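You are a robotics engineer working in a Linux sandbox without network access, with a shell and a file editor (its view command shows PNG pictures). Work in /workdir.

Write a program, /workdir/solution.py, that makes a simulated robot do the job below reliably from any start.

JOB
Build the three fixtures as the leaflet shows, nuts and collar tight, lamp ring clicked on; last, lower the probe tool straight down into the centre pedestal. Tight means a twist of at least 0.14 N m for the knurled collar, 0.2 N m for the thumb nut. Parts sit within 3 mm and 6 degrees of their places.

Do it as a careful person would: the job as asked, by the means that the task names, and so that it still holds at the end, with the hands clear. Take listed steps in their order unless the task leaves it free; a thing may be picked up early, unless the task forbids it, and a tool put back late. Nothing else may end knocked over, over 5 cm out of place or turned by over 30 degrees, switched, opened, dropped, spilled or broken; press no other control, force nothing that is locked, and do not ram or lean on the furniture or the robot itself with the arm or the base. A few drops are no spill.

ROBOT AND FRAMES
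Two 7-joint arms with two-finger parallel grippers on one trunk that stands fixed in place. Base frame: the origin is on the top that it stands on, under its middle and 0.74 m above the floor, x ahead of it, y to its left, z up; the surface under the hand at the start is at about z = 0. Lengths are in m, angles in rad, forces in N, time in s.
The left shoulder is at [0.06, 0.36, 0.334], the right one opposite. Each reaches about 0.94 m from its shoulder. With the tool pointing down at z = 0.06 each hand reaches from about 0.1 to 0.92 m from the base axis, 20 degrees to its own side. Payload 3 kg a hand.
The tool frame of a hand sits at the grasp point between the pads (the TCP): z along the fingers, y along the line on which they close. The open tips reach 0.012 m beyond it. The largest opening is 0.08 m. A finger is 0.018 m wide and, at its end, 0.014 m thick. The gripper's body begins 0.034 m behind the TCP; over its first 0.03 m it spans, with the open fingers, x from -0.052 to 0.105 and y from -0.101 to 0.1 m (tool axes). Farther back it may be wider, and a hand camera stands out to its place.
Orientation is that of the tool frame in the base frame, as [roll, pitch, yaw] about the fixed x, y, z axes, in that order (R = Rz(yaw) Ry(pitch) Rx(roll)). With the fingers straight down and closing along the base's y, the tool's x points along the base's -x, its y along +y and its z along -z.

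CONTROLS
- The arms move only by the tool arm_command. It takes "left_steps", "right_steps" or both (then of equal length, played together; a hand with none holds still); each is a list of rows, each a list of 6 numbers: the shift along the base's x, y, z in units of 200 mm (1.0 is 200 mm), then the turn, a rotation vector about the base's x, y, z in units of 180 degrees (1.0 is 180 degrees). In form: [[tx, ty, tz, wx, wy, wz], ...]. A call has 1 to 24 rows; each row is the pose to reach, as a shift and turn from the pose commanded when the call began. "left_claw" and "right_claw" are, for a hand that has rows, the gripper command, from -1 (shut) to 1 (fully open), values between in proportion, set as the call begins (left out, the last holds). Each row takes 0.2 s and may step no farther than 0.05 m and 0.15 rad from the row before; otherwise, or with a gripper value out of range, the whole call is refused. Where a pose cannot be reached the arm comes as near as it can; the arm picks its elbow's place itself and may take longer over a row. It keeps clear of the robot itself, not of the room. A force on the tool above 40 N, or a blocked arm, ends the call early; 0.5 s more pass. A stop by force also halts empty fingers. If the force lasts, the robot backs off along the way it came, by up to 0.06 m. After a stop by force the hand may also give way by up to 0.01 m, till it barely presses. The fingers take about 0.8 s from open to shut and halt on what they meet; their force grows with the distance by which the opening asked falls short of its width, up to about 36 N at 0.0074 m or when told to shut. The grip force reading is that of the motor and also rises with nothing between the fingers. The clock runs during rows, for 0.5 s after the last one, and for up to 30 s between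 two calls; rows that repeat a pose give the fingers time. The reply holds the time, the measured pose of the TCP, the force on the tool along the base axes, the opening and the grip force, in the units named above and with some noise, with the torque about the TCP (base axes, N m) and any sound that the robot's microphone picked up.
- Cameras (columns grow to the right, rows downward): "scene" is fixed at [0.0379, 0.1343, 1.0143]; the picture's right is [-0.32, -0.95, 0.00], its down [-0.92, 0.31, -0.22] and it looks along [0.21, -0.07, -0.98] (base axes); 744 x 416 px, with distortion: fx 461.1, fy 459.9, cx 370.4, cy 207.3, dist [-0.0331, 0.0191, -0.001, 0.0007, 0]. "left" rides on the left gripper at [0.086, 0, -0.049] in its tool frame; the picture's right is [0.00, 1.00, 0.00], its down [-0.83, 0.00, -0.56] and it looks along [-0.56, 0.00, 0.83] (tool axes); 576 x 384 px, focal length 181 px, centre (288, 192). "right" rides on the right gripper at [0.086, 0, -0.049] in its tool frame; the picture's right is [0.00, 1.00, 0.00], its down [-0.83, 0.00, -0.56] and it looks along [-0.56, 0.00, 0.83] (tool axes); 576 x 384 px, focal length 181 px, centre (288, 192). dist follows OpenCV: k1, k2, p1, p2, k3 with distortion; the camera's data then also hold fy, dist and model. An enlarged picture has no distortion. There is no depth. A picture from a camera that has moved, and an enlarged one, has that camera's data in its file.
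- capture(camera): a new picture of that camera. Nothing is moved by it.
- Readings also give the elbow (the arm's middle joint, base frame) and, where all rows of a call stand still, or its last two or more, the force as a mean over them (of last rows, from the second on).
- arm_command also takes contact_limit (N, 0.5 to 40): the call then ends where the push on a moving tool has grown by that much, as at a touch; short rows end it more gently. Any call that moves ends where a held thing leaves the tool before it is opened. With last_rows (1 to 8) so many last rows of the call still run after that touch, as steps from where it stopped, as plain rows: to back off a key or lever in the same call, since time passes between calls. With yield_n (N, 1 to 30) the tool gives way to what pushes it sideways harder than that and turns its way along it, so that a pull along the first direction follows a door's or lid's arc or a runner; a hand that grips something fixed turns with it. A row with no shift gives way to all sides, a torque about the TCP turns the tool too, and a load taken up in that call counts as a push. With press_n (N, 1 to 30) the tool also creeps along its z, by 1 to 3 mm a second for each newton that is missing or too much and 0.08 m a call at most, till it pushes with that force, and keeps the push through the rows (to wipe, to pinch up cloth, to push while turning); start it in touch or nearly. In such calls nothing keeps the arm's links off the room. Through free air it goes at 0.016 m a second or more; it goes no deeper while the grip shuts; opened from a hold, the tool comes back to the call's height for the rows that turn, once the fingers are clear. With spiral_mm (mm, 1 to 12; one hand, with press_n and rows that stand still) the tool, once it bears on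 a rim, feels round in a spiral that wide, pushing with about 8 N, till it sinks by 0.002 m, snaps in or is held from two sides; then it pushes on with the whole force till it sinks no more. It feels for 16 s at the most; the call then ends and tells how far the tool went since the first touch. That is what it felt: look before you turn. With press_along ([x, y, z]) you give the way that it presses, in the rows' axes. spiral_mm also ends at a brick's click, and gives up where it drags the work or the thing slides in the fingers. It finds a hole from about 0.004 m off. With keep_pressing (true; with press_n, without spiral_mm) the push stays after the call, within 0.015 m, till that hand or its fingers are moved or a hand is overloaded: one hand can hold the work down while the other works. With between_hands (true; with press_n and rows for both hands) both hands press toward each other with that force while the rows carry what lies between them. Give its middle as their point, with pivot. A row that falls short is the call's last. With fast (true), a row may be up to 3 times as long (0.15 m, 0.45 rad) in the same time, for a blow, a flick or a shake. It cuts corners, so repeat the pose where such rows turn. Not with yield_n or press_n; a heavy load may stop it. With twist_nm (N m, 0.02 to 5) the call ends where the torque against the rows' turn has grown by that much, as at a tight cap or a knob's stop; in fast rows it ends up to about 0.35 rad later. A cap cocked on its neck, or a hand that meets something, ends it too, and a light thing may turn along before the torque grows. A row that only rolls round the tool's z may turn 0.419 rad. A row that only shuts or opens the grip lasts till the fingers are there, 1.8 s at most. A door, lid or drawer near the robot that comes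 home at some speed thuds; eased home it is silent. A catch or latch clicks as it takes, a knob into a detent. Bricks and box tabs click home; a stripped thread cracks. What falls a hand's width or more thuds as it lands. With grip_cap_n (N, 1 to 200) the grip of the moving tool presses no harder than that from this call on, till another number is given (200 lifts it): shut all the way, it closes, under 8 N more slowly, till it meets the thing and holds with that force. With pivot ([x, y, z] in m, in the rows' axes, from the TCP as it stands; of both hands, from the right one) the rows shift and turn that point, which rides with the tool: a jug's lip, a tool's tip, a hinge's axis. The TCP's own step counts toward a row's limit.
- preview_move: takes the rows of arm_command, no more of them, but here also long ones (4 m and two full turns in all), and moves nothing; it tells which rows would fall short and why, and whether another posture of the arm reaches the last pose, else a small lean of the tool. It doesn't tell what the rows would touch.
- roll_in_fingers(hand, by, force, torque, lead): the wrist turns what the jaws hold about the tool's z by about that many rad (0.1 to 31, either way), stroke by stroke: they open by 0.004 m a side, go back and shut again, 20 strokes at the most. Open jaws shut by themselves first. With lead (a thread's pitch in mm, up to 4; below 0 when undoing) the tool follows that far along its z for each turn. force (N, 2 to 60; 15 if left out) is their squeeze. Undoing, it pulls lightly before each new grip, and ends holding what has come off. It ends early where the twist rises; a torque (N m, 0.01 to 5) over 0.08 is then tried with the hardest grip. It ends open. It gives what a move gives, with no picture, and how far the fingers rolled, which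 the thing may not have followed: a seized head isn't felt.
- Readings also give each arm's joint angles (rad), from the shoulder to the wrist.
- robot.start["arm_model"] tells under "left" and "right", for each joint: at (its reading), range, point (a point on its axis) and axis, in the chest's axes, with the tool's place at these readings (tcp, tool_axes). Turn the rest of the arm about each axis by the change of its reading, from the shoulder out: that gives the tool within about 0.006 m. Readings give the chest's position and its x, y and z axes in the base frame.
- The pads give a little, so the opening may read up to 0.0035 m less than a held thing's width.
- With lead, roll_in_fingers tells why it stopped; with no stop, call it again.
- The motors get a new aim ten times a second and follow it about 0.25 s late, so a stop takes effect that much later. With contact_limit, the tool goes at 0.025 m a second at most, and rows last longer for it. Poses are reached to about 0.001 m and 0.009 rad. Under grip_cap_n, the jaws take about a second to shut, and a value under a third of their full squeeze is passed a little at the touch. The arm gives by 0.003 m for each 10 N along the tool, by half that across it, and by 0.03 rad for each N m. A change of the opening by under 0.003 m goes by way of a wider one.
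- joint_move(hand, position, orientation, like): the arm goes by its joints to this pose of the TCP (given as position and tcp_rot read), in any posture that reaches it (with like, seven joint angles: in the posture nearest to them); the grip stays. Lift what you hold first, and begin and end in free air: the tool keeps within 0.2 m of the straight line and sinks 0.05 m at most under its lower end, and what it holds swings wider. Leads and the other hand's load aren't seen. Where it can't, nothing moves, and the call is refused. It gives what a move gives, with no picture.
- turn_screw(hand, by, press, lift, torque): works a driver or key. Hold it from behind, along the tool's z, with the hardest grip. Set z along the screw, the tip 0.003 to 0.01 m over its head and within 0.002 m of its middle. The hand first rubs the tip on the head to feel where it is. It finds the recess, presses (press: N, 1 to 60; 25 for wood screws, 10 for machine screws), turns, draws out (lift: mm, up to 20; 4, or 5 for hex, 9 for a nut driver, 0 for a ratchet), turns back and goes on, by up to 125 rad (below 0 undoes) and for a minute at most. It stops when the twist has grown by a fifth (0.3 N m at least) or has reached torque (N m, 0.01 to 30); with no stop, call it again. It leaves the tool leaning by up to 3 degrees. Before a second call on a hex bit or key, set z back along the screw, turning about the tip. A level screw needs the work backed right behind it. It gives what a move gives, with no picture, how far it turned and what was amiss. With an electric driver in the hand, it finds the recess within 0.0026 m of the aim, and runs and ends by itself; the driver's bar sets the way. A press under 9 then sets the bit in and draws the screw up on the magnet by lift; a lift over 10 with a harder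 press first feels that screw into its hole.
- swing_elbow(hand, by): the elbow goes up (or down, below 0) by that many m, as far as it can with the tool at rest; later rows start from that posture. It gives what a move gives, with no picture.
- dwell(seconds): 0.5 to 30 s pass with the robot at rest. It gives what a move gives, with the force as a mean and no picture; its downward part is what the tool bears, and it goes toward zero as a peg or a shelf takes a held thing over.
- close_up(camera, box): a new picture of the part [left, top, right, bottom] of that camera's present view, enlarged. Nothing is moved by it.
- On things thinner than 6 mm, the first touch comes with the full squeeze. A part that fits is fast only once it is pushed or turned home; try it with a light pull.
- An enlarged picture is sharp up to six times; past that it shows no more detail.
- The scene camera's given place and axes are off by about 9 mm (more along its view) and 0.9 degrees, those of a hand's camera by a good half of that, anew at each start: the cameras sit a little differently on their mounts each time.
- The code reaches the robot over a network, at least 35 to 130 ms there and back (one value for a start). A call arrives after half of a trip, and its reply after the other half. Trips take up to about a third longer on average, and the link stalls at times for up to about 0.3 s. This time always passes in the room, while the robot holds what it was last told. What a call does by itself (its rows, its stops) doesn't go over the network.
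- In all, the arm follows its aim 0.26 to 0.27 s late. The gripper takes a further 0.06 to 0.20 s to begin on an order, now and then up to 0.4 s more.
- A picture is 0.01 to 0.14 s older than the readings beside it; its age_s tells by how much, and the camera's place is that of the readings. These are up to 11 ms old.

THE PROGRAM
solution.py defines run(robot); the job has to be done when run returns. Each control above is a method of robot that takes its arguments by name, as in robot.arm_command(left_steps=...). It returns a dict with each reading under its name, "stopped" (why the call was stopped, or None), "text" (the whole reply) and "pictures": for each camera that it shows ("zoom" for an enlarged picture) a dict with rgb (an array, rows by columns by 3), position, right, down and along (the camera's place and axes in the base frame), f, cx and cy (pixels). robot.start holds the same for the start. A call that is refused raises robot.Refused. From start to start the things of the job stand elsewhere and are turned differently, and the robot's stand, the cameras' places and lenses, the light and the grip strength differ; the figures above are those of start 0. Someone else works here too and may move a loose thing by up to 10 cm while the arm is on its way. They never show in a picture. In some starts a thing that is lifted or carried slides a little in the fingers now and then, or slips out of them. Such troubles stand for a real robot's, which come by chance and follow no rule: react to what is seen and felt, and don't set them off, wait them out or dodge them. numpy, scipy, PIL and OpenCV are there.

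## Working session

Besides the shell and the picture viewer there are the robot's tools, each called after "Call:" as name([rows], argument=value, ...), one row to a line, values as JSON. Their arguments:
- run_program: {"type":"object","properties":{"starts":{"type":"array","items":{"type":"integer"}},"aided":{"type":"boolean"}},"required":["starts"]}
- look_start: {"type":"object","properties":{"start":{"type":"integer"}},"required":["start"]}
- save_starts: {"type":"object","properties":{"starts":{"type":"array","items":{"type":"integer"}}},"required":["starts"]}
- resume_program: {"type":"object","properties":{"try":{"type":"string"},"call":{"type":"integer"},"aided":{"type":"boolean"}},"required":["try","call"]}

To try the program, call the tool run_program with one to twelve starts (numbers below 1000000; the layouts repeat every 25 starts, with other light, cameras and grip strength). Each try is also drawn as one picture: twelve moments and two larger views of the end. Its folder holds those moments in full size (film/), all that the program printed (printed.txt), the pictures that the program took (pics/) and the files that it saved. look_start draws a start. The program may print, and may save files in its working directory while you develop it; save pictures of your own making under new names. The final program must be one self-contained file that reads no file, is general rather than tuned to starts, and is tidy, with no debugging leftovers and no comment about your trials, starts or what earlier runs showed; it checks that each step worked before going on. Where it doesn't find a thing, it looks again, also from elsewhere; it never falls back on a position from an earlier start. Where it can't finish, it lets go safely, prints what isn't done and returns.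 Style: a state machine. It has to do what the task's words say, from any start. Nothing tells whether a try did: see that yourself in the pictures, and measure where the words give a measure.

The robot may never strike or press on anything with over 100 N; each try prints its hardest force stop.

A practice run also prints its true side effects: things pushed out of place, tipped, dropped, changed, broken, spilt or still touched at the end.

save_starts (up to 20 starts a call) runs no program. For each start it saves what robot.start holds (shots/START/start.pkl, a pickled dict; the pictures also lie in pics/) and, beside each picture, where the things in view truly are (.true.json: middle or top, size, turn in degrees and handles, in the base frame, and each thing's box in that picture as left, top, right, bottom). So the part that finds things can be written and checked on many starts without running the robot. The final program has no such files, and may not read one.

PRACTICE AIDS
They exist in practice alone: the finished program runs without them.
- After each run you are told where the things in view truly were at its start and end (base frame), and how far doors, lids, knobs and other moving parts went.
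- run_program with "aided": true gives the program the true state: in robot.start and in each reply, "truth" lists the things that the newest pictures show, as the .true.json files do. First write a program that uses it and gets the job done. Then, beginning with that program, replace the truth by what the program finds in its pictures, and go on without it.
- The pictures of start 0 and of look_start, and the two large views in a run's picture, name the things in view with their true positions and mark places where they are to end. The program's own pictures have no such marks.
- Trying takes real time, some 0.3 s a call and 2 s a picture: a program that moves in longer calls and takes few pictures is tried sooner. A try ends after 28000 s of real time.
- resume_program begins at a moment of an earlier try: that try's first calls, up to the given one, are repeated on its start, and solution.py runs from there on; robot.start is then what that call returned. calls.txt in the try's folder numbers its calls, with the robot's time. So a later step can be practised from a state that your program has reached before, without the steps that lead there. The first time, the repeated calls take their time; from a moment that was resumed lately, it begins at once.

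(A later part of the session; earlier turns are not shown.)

```bash
cd /workdir; cat src/d_find.py
```

```text
# ---------------------------------------------------------------- searching the table

def tint_match(kind, colours, view):
    """How well colours (0 to 255) agree with the kind's tint, from 0 to 1."""
    logs = np.log(colours + 8) - view.grey
    tints = logs[..., ::2] - logs[..., 1:2]
    if not kind.tint.any():
        return np.clip(2 - np.linalg.norm(tints, axis=-1) / 0.16, 0, 1)
    way = unit(kind.tint)
    along, across = tints @ way, np.abs(tints @ [-way[1], way[0]])
    return np.clip(along / (0.25 * kind.tint @ way), 0, 1) * np.clip(2 - across / (0.22 * np.abs(along) + 0.02), 0, 1)


def paint_points(kind):
    xy = kind.paint.outline(kind.size / 12)[0]
    return np.c_[xy, np.full(len(xy), kind.paint.high)]


def tint_share(kind, pose, views):
    """The share of the thing's surface that shows its colour."""
    points = pose.to_world(paint_points(kind))
    shares = [np.zeros(1)]
    for view in views:
        pixels = view.project(points)[0]
        shares.append(tint_match(kind, view.sample(pixels), view)[view.inside(pixels)])
    return np.concatenate(shares).mean()


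def flatten(kind, views, z, low, high, pitch):
    """Edge directions and tint of the views on the level plane at height z; rows run along x."""
    xs, ys = (np.arange(low[k], high[k], pitch) for k in (0, 1))
    grid = np.stack(np.broadcast_arrays(xs[:, None], ys[None, :], z), -1)
    layers = np.zeros((3,) + grid.shape[:2], np.float32)
    for view in views:
        pixels = view.project(grid)[0]
        seen = view.inside(pixels, -0.5)
        if seen.any():
            image = view.sample(pixels)
            layers[:2, seen] = edge_field(image, view.sample(pixels, view.known), 1.1)[seen].T
            layers[2, seen] = tint_match(kind, image[seen], view)
    return layers


def template(points, normals, paint, half, pitch):
    """What the layers of flatten() hold round a thing with these edge points and points of its colour."""
    kernel = np.zeros((2 * half + 1, 2 * half + 1, 3), np.float32)
    doubled = np.c_[normals[:, 1] ** 2 - normals[:, 0] ** 2, 2 * normals[:, 0] * normals[:, 1]]
    edge_cells, paint_cells = (tuple(np.clip(np.round(xy / pitch + half), 0, 2 * half).astype(int).T) for xy in (points, paint))
    np.add.at(kernel[..., :2], edge_cells, doubled / max(len(points), 1))
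    np.add.at(kernel[..., 2], paint_cells, 0.5 / len(paint))
    return kernel


def best_matches(layers, templates, radius, count=12):
    """Where the templates match the layers best: scores, cells and the numbers of the templates."""
    scores = [sum(cv2.filter2D(layers[k], -1, kernel[..., k], borderType=cv2.BORDER_CONSTANT) for k in range(3)) for kernel in templates]
    best, numbers = np.max(scores, 0), np.argmax(scores, 0)
    for _ in range(count):
        i, j = np.unravel_index(best.argmax(), best.shape)
        if best[i, j] < 0.5:
            return
        yield best[i, j], np.array([i, j]), numbers[i, j]
        best[max(i - radius, 0):i + radius + 1, max(j - radius, 0):j + radius + 1] = 0


def candidates(kind, views, zone, foot=0.0):
    """Level poses in the zone (two corners) at which edges and tint best match the thing's face."""
    pitch = MM if kind.size < 25 * MM else 1.5 * MM if kind.size < 90 * MM else 3 * MM
    low, high = np.min(zone, 0) - kind.size, np.max(zone, 0) + kind.size
    yaws = np.arange(0, kind.period, 2.5 * pitch / kind.size) if kind.period else np.zeros(1)
    face = [p.outline(pitch / 2) for p in kind.shape if p.kind not in ("bulk", "print", "under") and abs(p.high - kind.face) < 2 * MM]
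    outline = [np.vstack(x) for x in zip(*face)] + [kind.paint.outline(pitch)[0]]
    templates = (template(*(xy @ turn(UP * yaw)[:2, :2].T for xy in outline), int(kind.size / pitch) + 2, pitch) for yaw in yaws)
    layers = flatten(kind, views, foot + kind.face, low, high, pitch)
    for _, cell, number in best_matches(layers, templates, int(0.3 * kind.size / pitch) + 2):
        yield Pose.level(np.r_[low + cell * pitch, foot], yaws[number])


def lying_candidates(kind, rest, view):
    """Poses, with scores below zero, at which edges and tint best match the thing as it looks when it lies in this way."""
    pitch, foot = MM if kind.reach < 25 * MM else 1.5 * MM, 6 * MM
    z = foot + rest.to_world(kind.middle)[2]
    corners = view.on_plane(view.size * [(0, 0), (0, 1), (1, 0), (1, 1), (0.5, 0.5)], z)[:, :2]
    centre = corners[-1]
    low, high = np.maximum(corners.min(0), centre - 0.16), np.minimum(corners.max(0), centre + 0.16)
    span = 2 * np.pi if np.sin(rest.tilt) > 0.1 else kind.period
    yaws = np.arange(0, span, 2.5 * pitch / kind.reach) if span else np.zeros(1)
    free = copy(view)
    free.blockers = []

    def look(yaw):
        pose = Pose.level(np.r_[centre, foot], yaw) * rest
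        points, tangents, _ = visible_edges(kind.shape, pose, free, pitch)
        points, ahead, paint = (view.on_plane(view.project(pose.to_world(local))[0], z)[:, :2] - centre
                                for local in (points, points + tangents * 0.1 * MM, paint_points(kind)))
        return template(points, unit(ahead - points + 1e-12)[:, ::-1] * [1, -1], paint, int(1.3 * kind.reach / pitch), pitch)

    matches = best_matches(flatten(kind, [view], z, low, high, pitch), map(look, yaws), int(0.4 * kind.reach / pitch) + 2, 4)
    return [(-score, Pose.level(np.r_[low + cell * pitch, foot], yaws[number]) * rest) for score, cell, number in matches]


def clashes(kind, pose, things):
    """Whether a thing at this pose would stand in, or right under, one of the others."""
    points = pose.to_world(kind.skin[::3])
    for other in things:
        local = other.pose.to_local(points)
        if other.kind is LEAFLET:
            inside = (np.abs(local[:, 0]) < 0.215) & (local[:, 2] < 0)
        else:
            inside = distance(other.kind.shape, local) < -2 * MM
        if inside.mean() > 0.08:
            return True
    return False


def propped(kind, pose, eye, things):
    """The lowest pose on the same line of sight at which the thing is clear of the table and the others, or None."""
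    middle = pose.to_world(kind.middle)
    close = [thing for thing in things if len(nearby(thing.points, middle, kind.reach + 0.04))]
    poses = (pose.shifted((eye - middle) / (eye - middle)[2] * (height - kind.lowest(pose))) for height in np.arange(0, 0.056, 2 * MM))
    return next((pose for pose in poses if not clashes(kind, pose.shifted(-UP * 1.5 * MM), close)), None)


def spins(kind, pose):
    """The pose, and the turns of it about its own axis in which only small features differ."""
    stride = 20 * DEG if kind is CORE and pose.tilt < 30 * DEG else np.pi
    return [pose * Pose.level((0, 0, 0), yaw) for yaw in np.arange(0, max(kind.period - DEG, DEG), stride)]


def lookalikes(kind, pose):
    """The poses in which the thing has much the same outline."""
    poses = [pose]
    if pose.tilt > 30 * DEG or kind.rests[-1].tilt > 170 * DEG:
        poses.append(pose.turned([0, np.pi, 0], kind.middle))
    return [spin for each in poses for spin in spins(kind, each)]


def plausible(kind, poses, views, things, share=0.5):
    """Those of the poses that show the thing's colour and are not taken by other things."""
    return (pose for pose in poses if tint_share(kind, pose, views) > share and not clashes(kind, pose, things))


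def find_loose(kind, views, zone, things):
    """The best fit of a loose part that stands on the table, or None."""
    spread = [3 * MM, 3 * MM, 0.2 * MM, 0.002, 0.002, 0.1]
    if kind is STEEL:
        spread[2:5] = 10 * MM, 0.3, 0.3
    fits = []
    for start in islice(plausible(kind, candidates(kind, views, zone), views, things), 3):
        fits += [fit_shape(kind.shape, pose, views, spread, 2 * MM) for pose in spins(kind, start)]
        if max(fit.support for fit in fits) > 0.72:
            break
    return max((fit for fit in fits if fit.support > 0.42), key=lambda fit: fit.support, default=None)


def propped_fits(kind, poses, views, things):
    """Fits from the first two of the poses that show the thing's colour, each set on whatever is under it."""
    starts = filter(None, (propped(kind, pose, views[0].camera.p, things) for pose in poses if tint_share(kind, pose, views) > 0.4))
    spread = [3 * MM, 3 * MM, 2 * MM, 0.15, 0.15, 0.1]
    return [fit_shape(kind.shape, pose, views, spread, 2 * MM, pivot=pose.to_world(kind.middle))
            for start in islice(starts, 2) for pose in spins(kind, start)]


def find_slanted(kind, start, views, shift, swing, keep):
    """The best fit of a part that may be so far from the start in any direction, and tipped by so much."""
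    steps = step_grid(*[(shift, 1.5 * MM)] * 3, *[(swing, 8 * DEG)] * 2, 0)
    axes = start.R if not kind.period else np.eye(3)
    return search_shape(kind.shape, start, views, steps, [3 * MM] * 3 + [0.15] * 3, axes, start.to_world(kind.middle), keep)


def masked(view, kind, things, fittings):
    """The view with two masks for telling a thing of this kind from the other things and the robot's fittings.

    known marks their edges. strange is -1 on the bare table, 0 on them, and 1 on whatever else there is.
    """
    view = copy(view)
    view.known, view.fields = np.zeros_like(view.known), {}
    scale = view.f / view.project(view.on_plane(view.size / 2, 0))[1][0]

    def grown(mask, radius):
        return cv2.distanceTransform(np.uint8(mask == 0), cv2.DIST_L2, 3) <= radius * scale

    alike = np.any([view.silhouette(*item) for item in view.blockers + [(Pose(), fittings)]], 0)
    unlike, stained, tinted = np.zeros_like(alike), np.zeros_like(alike), tint_match(kind, view.smooth, view) > 0.7
    for thing in things:
        if thing.kind is LEAFLET:
            view.known[view.hull(thing.points[thing.points[:, 2] > 0.02])] = 1
            alike |= view.hull(np.vstack([thing.points, thing.points * [1, 1, 0]]))
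        elif view.inside(view.project(thing.points)[0], -20).any():
            pixels, depth = view.project(thing.pose.to_world(visible_edges(thing.kind.shape, thing.pose, view, 0.6 * MM)[0]))
            for pixel, radius in zip(np.round(pixels).astype(int), np.maximum(0.7 * MM * view.f / depth, 2)):
                cv2.circle(view.known, pixel.tolist(), round(radius), 1, -1)
            outline = view.silhouette(thing.pose, thing.kind.shape[thing.kind is BASE_PLATE:])
            if np.linalg.norm(thing.kind.tint - kind.tint) < 0.3:
                alike |= outline
            else:
                unlike |= outline
                stained |= ~grown(~outline, 2 * MM) & tinted & (tint_match(thing.kind, view.smooth, view) < 0.3)
    covered = grown(alike, 1.5 * MM) | grown(unlike, 1.5 * MM) & ~stained
    walls = (np.linalg.norm(view.field(0.7), axis=-1) > 0.3) & ~grown(view.known, MM) | stained
    _, regions, measures, _ = cv2.connectedComponentsWithStats(np.uint8(~grown(walls, 1.5 * MM) & ~covered), connectivity=4)
    wide = np.flatnonzero(measures[:, cv2.CC_STAT_AREA] > 3 * (kind.reach * scale) ** 2)
    bare = np.isin(regions, np.r_[wide, regions[[0, -1]].flat, regions[:, [0, -1]].flat]) & (regions > 0)
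    view.strange = np.float32(~covered * (1 - 2 * grown(bare, 1.5 * MM + 1.5 / scale)))
    return view


def strange_spots(kind, views, centre, half):
    """The middles of the patches of the thing's colour round the centre that nothing known accounts for, the largest first."""
    grid = (step_grid((half, MM), (half, MM), 0) + np.r_[centre[:2], 10 * MM]).reshape(2 * round(half / MM) + 1, -1, 3)
    strange, tinted = np.zeros((2,) + grid.shape[:2], np.float32)
    for view in views:
        pixels = view.project(grid)[0]
        seen = view.inside(pixels) & (view.sample(pixels, view.strange) > 0.5)
        strange[seen], tinted[seen] = 1, tint_match(kind, view.sample(pixels)[seen], view)
    solid = cv2.morphologyEx(np.uint8(strange), cv2.MORPH_OPEN, cv2.getStructuringElement(cv2.MORPH_ELLIPSE, (7, 7)))
    labels = cv2.connectedComponents(solid)[1]
    areas = np.bincount(labels.flat, (tinted * solid).flat) * MM ** 2
    return [grid[labels == k].mean(0) for k in np.argsort(-areas) if areas[k] > 0.2 * kind.reach ** 2]


def merit(kind, fit, views):
    """The fit's support, and on top the share in which its outline agrees with what is strange round it."""
    shares = []
    for view in views:
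        outline, around = view.silhouette(fit.pose, kind.shape), np.zeros(view.known.shape, np.uint8)
        pixel, depth = view.project(fit.pose.to_world(kind.middle))
        if view.inside(pixel):
            cv2.circle(around, np.round(pixel).astype(int).tolist(), round(1.6 * kind.reach * view.f / depth), 1, -1)
            either = (around * (view.strange > 0)).sum() + (view.strange[outline] < 0).sum() + 0.2 * outline.sum()
            shares.append((view.strange[outline] > 0).sum() / max(either, 1))
    return fit.support + (np.mean(shares) if shares else 0)


def find_tumbled(kind, middle, views):
    """The best fit of a part that lies in any way, with its middle near this point."""
    steps, tried = step_grid(*[(18 * MM, kind.reach / 8)] * 3, 0, 0, 0), []
    for attitude in kind.attitudes((20 if kind.period else 15) * DEG):
        pose = attitude.shifted(middle)
        above = steps[steps[:, 2] > -kind.lowest(pose) - 4 * MM]
        if len(above):
            inner = pose.to_world(kind.middle + 0.85 * (kind.skin[::len(kind.skin) // 40] - kind.middle))
            scores = scan_scores(kind.shape, pose, views, above, np.eye(3), middle, kind.reach / 18)
            scores += 0.3 * sum(shifted_samples(view.strange, view, inner, above[:, :3]).mean(1) for view in views)
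            tried.append((scores.max(), pose.shifted(above[scores.argmax(), :3])))
    starts = sorted(tried, key=lambda entry: -entry[0])[:16]
    return max((find_slanted(kind, start, views, 3 * MM, 8 * DEG, 1) for _, start in starts), key=lambda fit: merit(kind, fit, views))


def find_rack(kind, views, zone, things):
    """The best fit of a rack together with what it holds, or None."""
    shape = kind.shape + [prism for part, u, z in SLOTS.get(kind, ()) for prism in moved(part.shape, u, z)]
    steps = step_grid((27 * MM, 1.5 * MM), (18 * MM, 1.5 * MM), 0, 0, 0, (3 * DEG, 1.5 * DEG))
    starts = plausible(kind, candidates(kind, views, zone), views, things, 0.25)
    fits = [search_shape(shape, start * Pose.level((0, 0, 0), yaw), views, steps,
                         [3 * MM, 3 * MM, 0.2 * MM, 0.002, 0.002, 0.05], start.R, keep=1)
            for start in islice(starts, 2) for yaw in ((0, np.pi) if kind in SLOTS else (0,))]
    return max((fit for fit in fits if fit.support > 0.4 and not clashes(kind, fit.pose, things)), key=lambda fit: fit.support, default=None)


def find_plate(views):
    """The level pose of the base plate, if all the views agree on it, or None."""
    steps = step_grid((15 * MM, 1.5 * MM), (15 * MM, 1.5 * MM), (8 * MM, 4 * MM), 0, 0, 0)
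    zone = np.array([(0.15, -0.3), (0.5, 0.3)])
    for start in chain(*(islice(candidates(BASE_PLATE, [view], zone), 3) for view in views)):
        pose = Pose.level(start.p, wrap(start.yaw + np.pi / 2, np.pi) - np.pi / 2)
        fits = [search_shape(BASE_PLATE.shape, pose, [view], steps, [0.01, 0.01, 0.01, 0.02, 0.02, 0.03], keep=1) for view in views]
        if np.mean([fit.support for fit in fits]) > 0.54:
            return Pose.level(np.mean([fit.pose.p for fit in fits], 0) * [1, 1, 0], np.mean([fit.pose.yaw for fit in fits]))
    return None


def find_leaflet(views, plate):
    """The best fit of the leaflet, which stands beyond the base plate and faces the robot."""
    guess = plate * Pose((0, 0.17, 0), turn([LEAFLET_SLOPE, 0, 0]))
    steps = step_grid((0.2, 4 * MM), (0.075, 3 * MM), 0, 0, 0, (18 * DEG, DEG))
    spread = [5 * MM, 5 * MM, 0.3 * MM, 0.02, 0.002, 0.03]
    starts = scan_shape(LEAFLET.shape, guess, views, steps, plate.R, keep=4)
    return max((fit_shape(LEAFLET.shape, start, views, spread, 4 * MM, plate.R) for start in starts), key=lambda fit: fit.support)


def calibrate(views, plate):
    """Where the camera sits on its mount and where the base plate lies, from views of the plate's lines."""
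    sets = []
    for view in views:
        steps = step_grid((18 * MM, 1.5 * MM), (18 * MM, 1.5 * MM), (8 * MM, 4 * MM), 0, 0, 0)
        fit = search_shape(BASE_PLATE.shape, plate, [view], steps, [0.01, 0.01, 0.01, 0.02, 0.02, 0.03], pivot=view.hand.p * [1, 1, 0])
        if fit.support > 0.45:
            edges = Edges(BASE_PLATE.shape, fit.pose, view, MM, 3 * MM)
            edges.match(0.5 * MM)
            edges.weight *= (np.abs(edges.errors(fit.pose)) < 0.4 * MM) * np.where(edges.owners > 0, 1, 0.1)
            sets.append(edges)
    if len(sets) < len(views) - 1:
        return None
    spread = np.array([8 * MM] * 3 + [DEG] * 3 + [20 * MM, 20 * MM, 0.2 * MM, 0.1 * DEG, 0.1 * DEG, 3 * DEG])

    def placed(x):
        return CAMERA * Pose(x[:3], turn(x[3:6])), nudged(plate, x[6:], np.eye(3), plate.p)

    def errors(x):
        mount, pose = placed(x)
        misses = [e.errors(pose, e.view.hand * mount) * e.weight / np.linalg.norm(e.weight) for e in sets]
        return np.r_[np.concatenate(misses) / (0.12 * MM), x / spread]

    solved = least_squares(errors, np.zeros(12), x_scale=spread)
    return placed(solved.x)
```

```bash
cd /workdir; cat src/e_arm.py
```

```text
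# ---------------------------------------------------------------- the arms

# The hand frame is the tool frame turned over: z runs up the fingers, the camera sits at -x.
FLIP = np.diag([-1.0, 1.0, -1.0])
CAMERA = Pose([-0.086, 0, 0.049], turn([0, -np.arcsin(0.5617), 0]) @ np.array([[0, 1, 0], [1, 0, 0], [0, 0, -1.0]]))
FOCAL, PICTURE = 181.1, np.array([576, 384])
FULL_OPENING = 80 * MM
TIP, FINGER = 12 * MM, 14 * MM
MAST_FOOT = np.array([-0.02, 0, 0])
GENTLE = 0.09
NO_WAY = "there is no way there"


@lru_cache(maxsize=64)
def gripper(opening):
    """The hand as prisms in the hand frame, the two fingertips last."""
    half = opening / MM / 2
    shape = [box(32, 101, 12, 34, 100, kind="bulk"), box(12, 20, 2, 39, 75, u=41, kind="bulk"),
             box(10, 13, 2, 42, 72, u=-86, kind="bulk"), box(38, 13, 2, 54, 75, u=-70, kind="bulk"),
             rod(55, 100, 250, kind="bulk")]
    for half_u, half_v, low, high in ((10.5, 13, 18, 34), (10.5, 10, 5, 18), (9, 7, -12, 5)):
        shape += [box(half_u, half_v, 1, low, high, v=side * (half + half_v), kind="bulk") for side in (-1, 1)]
    return shape


def hand_pose(p, yaw, lean=0.0):
    """lean > 0 points the fingers toward the camera's side."""
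    return Pose(p, turn(UP * yaw) @ turn([0, lean, 0]))


Shot = namedtuple("Shot", "picture pose opening")


class Link:
    """The robot with its newest readings and the sounds that it has heard."""

    def __init__(self, robot):
        self.robot, self.readings, self.heard = robot, robot.start, ""

    def call(self, control, **arguments):
        reply = getattr(self.robot, control)(**arguments)
        if "left_position" in reply:
            self.readings = reply
        self.heard += "".join(line for line in reply["text"].splitlines() if line.startswith("heard"))
        return reply


class Chain:
    """The seven joints of an arm."""

    def __init__(self, model, chest):
        self.at, self.axes = np.array(model["at"]), unit(np.array(model["axis"]))
        self.points = np.add(model["point"], chest)
        self.low, self.high = np.transpose(model["range"]) + [[0.02], [-0.02]]
        self.hand = Pose(np.add(model["tcp"], chest), Rotation.from_matrix(np.transpose(model["tool_axes"])).as_matrix() @ FLIP)

    def forward(self, joints):
        """The hand's pose, and how it changes with each joint."""
        link, axes, points = Pose(), [], []
        for R, axis, point in zip(turn(self.axes * (joints - self.at)[:, None]), self.axes, self.points):
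            axes.append(link.R @ axis)
            points.append(link.to_world(point))
            link = link * Pose(point - R @ point, R)
        hand = link * self.hand
        return hand, np.hstack([np.cross(axes, hand.p - points) / 0.3, axes]).T

    def solve(self, pose, joints):
        """The joint angles near these that reach the pose, or None."""
        for _ in range(25):
            hand, slope = self.forward(joints)
            miss = np.r_[(pose.p - hand.p) / 0.3, turn_of(pose.R @ hand.R.T)]
            if np.linalg.norm(miss) < 0.004:
                return joints
            for _ in range(2):
                change = slope.T @ np.linalg.solve(slope @ slope.T + 3e-4 * np.eye(6), miss)
                slope = slope * ~((joints <= self.low) & (change < 0) | (joints >= self.high) & (change > 0))
            joints = np.clip(joints + change * min(1, 0.3 / np.abs(change).max()), self.low, self.high)
        return None

    def follow(self, joints, poses):
        """The joint angles after going through the poses, or None."""
        for pose in poses:
            if joints is not None:
                joints = self.solve(pose, joints)
        return joints


class Arm:
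    """One arm with its gripper and camera. Its poses are hand frames; aim is the one last commanded."""

    def __init__(self, link, hand):
        self.link, self.hand = link, hand
        self.side = 1 if hand == "left" else -1
        start = link.robot.start
        self.chain = Chain(start["arm_model"][hand], start["chest position"])
        self.shoulder = self.chain.points[0]
        self.base = self.shoulder * [1, 1, 0]
        self.other_arm = self.shoulder * [1, -1, 0] + [0.05, -0.03 * self.side, 0]
        self.mount, self.aim = CAMERA, self.pose
        self.shots = [Shot(start["pictures"][hand], self.pose, self.opening)]
        self.match_readings()

    def reading(self, name):
        return self.link.readings[f"{self.hand}_{name}"]

    @property
    def pose(self):
        R = Rotation.from_euler("xyz", self.reading("tcp_rot")).as_matrix()
        return Pose(self.reading("position"), R @ FLIP)

    @property
    def opening(self):
        return self.reading("opening")

    @property
    def joints(self):
        return np.array(self.reading("joint angles"))

    @property
    def upright(self):
        """The joint angles that the arm would have where it is, with its elbow upright."""
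        return (self.posture([self.aim]) or [self.joints])[0]

    def bearing(self, point):
        return np.arctan2(point[1] - self.base[1], point[0] - self.base[0])

    def roll(self, pose):
        """The hand's yaw as seen from the arm's base, on the branch that the last joint can reach."""
        middle = -45 * DEG * self.side
        return wrap(pose.yaw - self.bearing(pose.p) - middle) + middle

    def between(self, a, b, stride):
        """Poses from a to b along an arc round the arm's base, no more than the stride (shift, turn) apart."""
        ends = np.array([np.r_[np.linalg.norm((pose.p - self.base)[:2]), self.bearing(pose.p), pose.p[2], self.roll(pose),
                               turn_of(turn(-UP * pose.yaw) @ pose.R)] for pose in (a, b)])
        change = ends[1] - ends[0]
        if abs(wrap(change[3])) < 25 * DEG:
            change[3] = wrap(change[3])
        length = np.linalg.norm(change[:3] * [1, ends[:, 0].max(), 1])
        angle = np.hypot(change[1] + change[3], np.linalg.norm(change[4:])) + 0.3 * np.linalg.norm(change[4:])
        n = max(int(np.ceil(max(length / stride[0], angle / stride[1]))), 1)
        rows = ends[0] + np.arange(1, n + 1)[:, None] / n * change
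        return [Pose(self.base + [r * np.cos(bearing), r * np.sin(bearing), z], turn(UP * (bearing + roll)) @ turn(swing))
                for r, bearing, z, roll, *swing in rows]

    def trace(self, path, stride=(0.03, 0.3)):
        poses = list(path[:1])
        for pose in path[1:]:
            poses += self.between(poses[-1], pose, stride)
        return poses

    def posture(self, path):
        """Joint angles at the start and the end of the path, with the elbow upright, or None."""
        seed = np.array([-self.side * self.bearing(path[0].p), 0, 0, 2.4, 0, 0.7, self.side * self.roll(path[0])])
        first = self.chain.solve(path[0], seed)
        last = self.chain.follow(first, self.trace(path))
        if last is None or max(first[3], last[3]) > self.chain.high[3] - 0.015 or abs(last[2]) > 0.9:
            return None
        return first, last

    def steps(self, start, poses):
        rows = [np.r_[(pose.p - start.p) / 0.2, turn_of(pose.R @ start.R.T) / np.pi] for pose in poses]
        return {f"{self.hand}_steps": np.round(rows, 6).tolist()}

    def move(self, *path, opening=None, speed=0.22, rest=0, **options):
        """Goes through the poses of the path and rests there for so many rows. Returns why it was stopped, or None."""
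        poses = self.trace((self.aim,) + path, (speed * 0.2, 0.14))
        poses += poses[-1:] * rest
        if opening is not None:
            options[f"{self.hand}_claw"] = float(np.clip(2 * opening / FULL_OPENING - 1, -1, 1))
        for k in range(0, len(poses) - 1, 24):
            reply = self.link.call("arm_command", **self.steps(poses[k], poses[k + 1:k + 25]), **options)
            stopped = reply["stopped"] or (NO_WAY if "out of reach" in reply["text"] else None)
            if stopped:
                break
        self.aim, way = poses[-1], poses[-1].p - poses[0].p
        if stopped and "contact_limit" in options:
            self.aim = self.aim.shifted(way * ((self.pose.p - self.aim.p) @ way) / (way @ way))
        if "press_n" in options or np.linalg.norm(self.aim.p - self.pose.p) > 5 * MM:
            self.aim = self.pose
        return stopped

    def swing(self, goal, joints):
        """Goes to the goal by turning the joints evenly to these angles. Returns why it was stopped, or None."""
        legs = int(np.abs(joints - self.joints)[:6].max() / 1.1) + 1
        for number, like in enumerate(np.linspace(self.joints, joints, legs + 1)[1:], 1):
            pose = goal if number == legs else self.chain.forward(like)[0]
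            try:
                stopped = self.link.call("joint_move", hand=self.hand, position=pose.p.tolist(), like=like.tolist(),
                                         orientation=Rotation.from_matrix(pose.R @ FLIP).as_euler("xyz").tolist())["stopped"]
            except self.link.robot.Refused:
                return NO_WAY
            self.aim = self.pose if stopped else pose
            if stopped:
                return stopped
        return None

    def ways(self, first, last, count, bows):
        """For each bow the hand's poses during an even turn of the joints, with the way bent aside by that bow."""
        hands = [(self.chain.forward(first + share * (last - first))[0], np.sin(np.pi * share)) for share in np.linspace(0, 1, count)]
        return [[hand.shifted(bow * share) for hand, share in hands] for bow in bows]

    def glide(self, goal, first, last, bow):
        """Takes the hand gently to the goal, on the bowed way between these postures. Returns why it was stopped, or None."""
        way, poses = self.ways(first, last, 100, [bow])[0], [self.aim]
        for pose, following in zip(way, way[1:]):
            if len(self.between(poses[-1], following, (GENTLE * 0.2, 0.14))) > 1:
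                poses.append(pose)
        return self.move(*poses[1:], goal, speed=GENTLE) if self.can_follow(*poses[1:], goal) else NO_WAY

    def settle(self, pose, above=UP):
        """Comes down to the pose in shrinking steps and works off what is missing, as finely as the arm steps."""
        gap = np.linalg.norm(pose.p - self.aim.p)
        self.move(*[pose.shifted(above * back * MM) for back in (20, 9, 4, 1.5, 0) if back * MM < max(gap - MM, 5 * MM)])
        raised = pose.shifted(above * 2 * MM)
        for share in (0.3, 0.6, 0.6):
            miss, swing = self.pose.p - pose.p, turn_of(self.pose.R @ pose.R.T)
            if np.abs(miss).max() < 0.75 * MM and np.abs(swing).max() < 0.5 * DEG:
                break
            self.aim = Pose(pose.p + share * miss, turn(share * swing) @ pose.R)
            self.move(raised, pose, raised, pose)

    def touch(self, pose, force):
        """Creeps toward the pose until it meets that force. Returns why it was stopped, or None."""
        return self.move(pose, speed=0.0125, contact_limit=force)

    def set_opening(self, opening):
        return self.move(self.aim, opening=opening)

    def wrist(self, pose):
        flange, axis = pose.to_world(UP * 0.207), pose.R[:, 2]
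        inward = self.shoulder + UP * 0.1 - flange
        return flange + 0.088 * unit(inward - axis * (inward @ axis))

    def apart(self, pose):
        """How far the arm at this pose is from the camera's mast, and from the room that the other arm takes up while parked."""
        reach, mast = (self.wrist(pose) - self.base)[:2], (MAST_FOOT - self.base)[:2]
        beside = np.linalg.norm(mast - reach * np.clip(mast @ reach / (reach @ reach), 0, 1))
        return min(np.linalg.norm((pose.to_world(UP * 0.15) - self.other_arm)[:2]) - 0.2, 2 * (beside - 0.13))

    def slack(self, pose):
        """A quick measure of how far the pose is from the limits of the elbow and the last joint, and from the robot itself."""
        span = np.linalg.norm(self.wrist(pose) - self.shoulder)
        return min(span - 0.221, (0.705 - span) / 2, (155 * DEG - abs(self.roll(pose) + 45 * DEG * self.side)) / 10, self.apart(pose) / 2)

    def can_follow(self, *path):
        poses = self.trace((self.aim,) + path)
        rows = poses[:0:-(len(poses) // 25 + 1)][::-1]
        return "every row is in reach" in self.link.call("preview_move", **self.steps(poses[0], rows))["text"]

    def eye_at(self, point, yaw, lean=0.0):
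        """The hand pose that puts the camera at the point."""
        pose = hand_pose((0, 0, 0), yaw, lean)
        return pose.shifted(point - (pose * CAMERA).p)

    def match_readings(self):
        """Finds by how much the places given with the pictures differ from the arm's readings."""
        given = [given_camera(shot.picture) for shot in self.shots]
        misses = [camera.p - (shot.pose * CAMERA).p for camera, shot in zip(given, self.shots)]
        rows = [np.c_[np.eye(3), camera.R[:, 2]] for camera in given] + [[0, 0, 0.1, 0]]
        x = np.linalg.lstsq(np.vstack(rows), np.r_[np.concatenate(misses), 0], rcond=None)[0]
        self.bias, self.given_mount = x[:3], CAMERA * Pose(UP * x[3])

    def view(self, shot):
        hand = given_camera(shot.picture).shifted(-self.bias) * self.given_mount.inv()
        return View(shot.picture, hand, self.mount, [(hand, gripper(shot.opening))])

    def shoot(self, window=None):
        """A picture, or an enlarged window (left, top, right, bottom) of it."""
        if window is None:
            picture = self.link.call("capture", camera=self.hand)["pictures"][self.hand]
        else:
            picture = self.link.call("close_up", camera=self.hand, box=[int(x) for x in window])["pictures"]["zoom"]
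        return Shot(picture, self.pose, self.opening)

    def look(self, points, margin=4):
        """The sharpest picture that shows all the points."""
        q = (self.pose * self.mount).to_local(np.atleast_2d(points))
        pixels = np.clip(PICTURE / 2 + FOCAL * q[:, :2] / np.maximum(q[:, 2:], 0.01), 0, PICTURE)
        low, high = pixels.min(0) - margin, pixels.max(0) + margin
        size = np.ceil(np.clip(((high - low) / PICTURE).max(), 1 / 6, 1) * 192) * PICTURE / 192
        corner = np.clip(np.round((low + high - size) / 2), 0, PICTURE - size)
        return self.shoot(np.r_[corner, corner + size])
```

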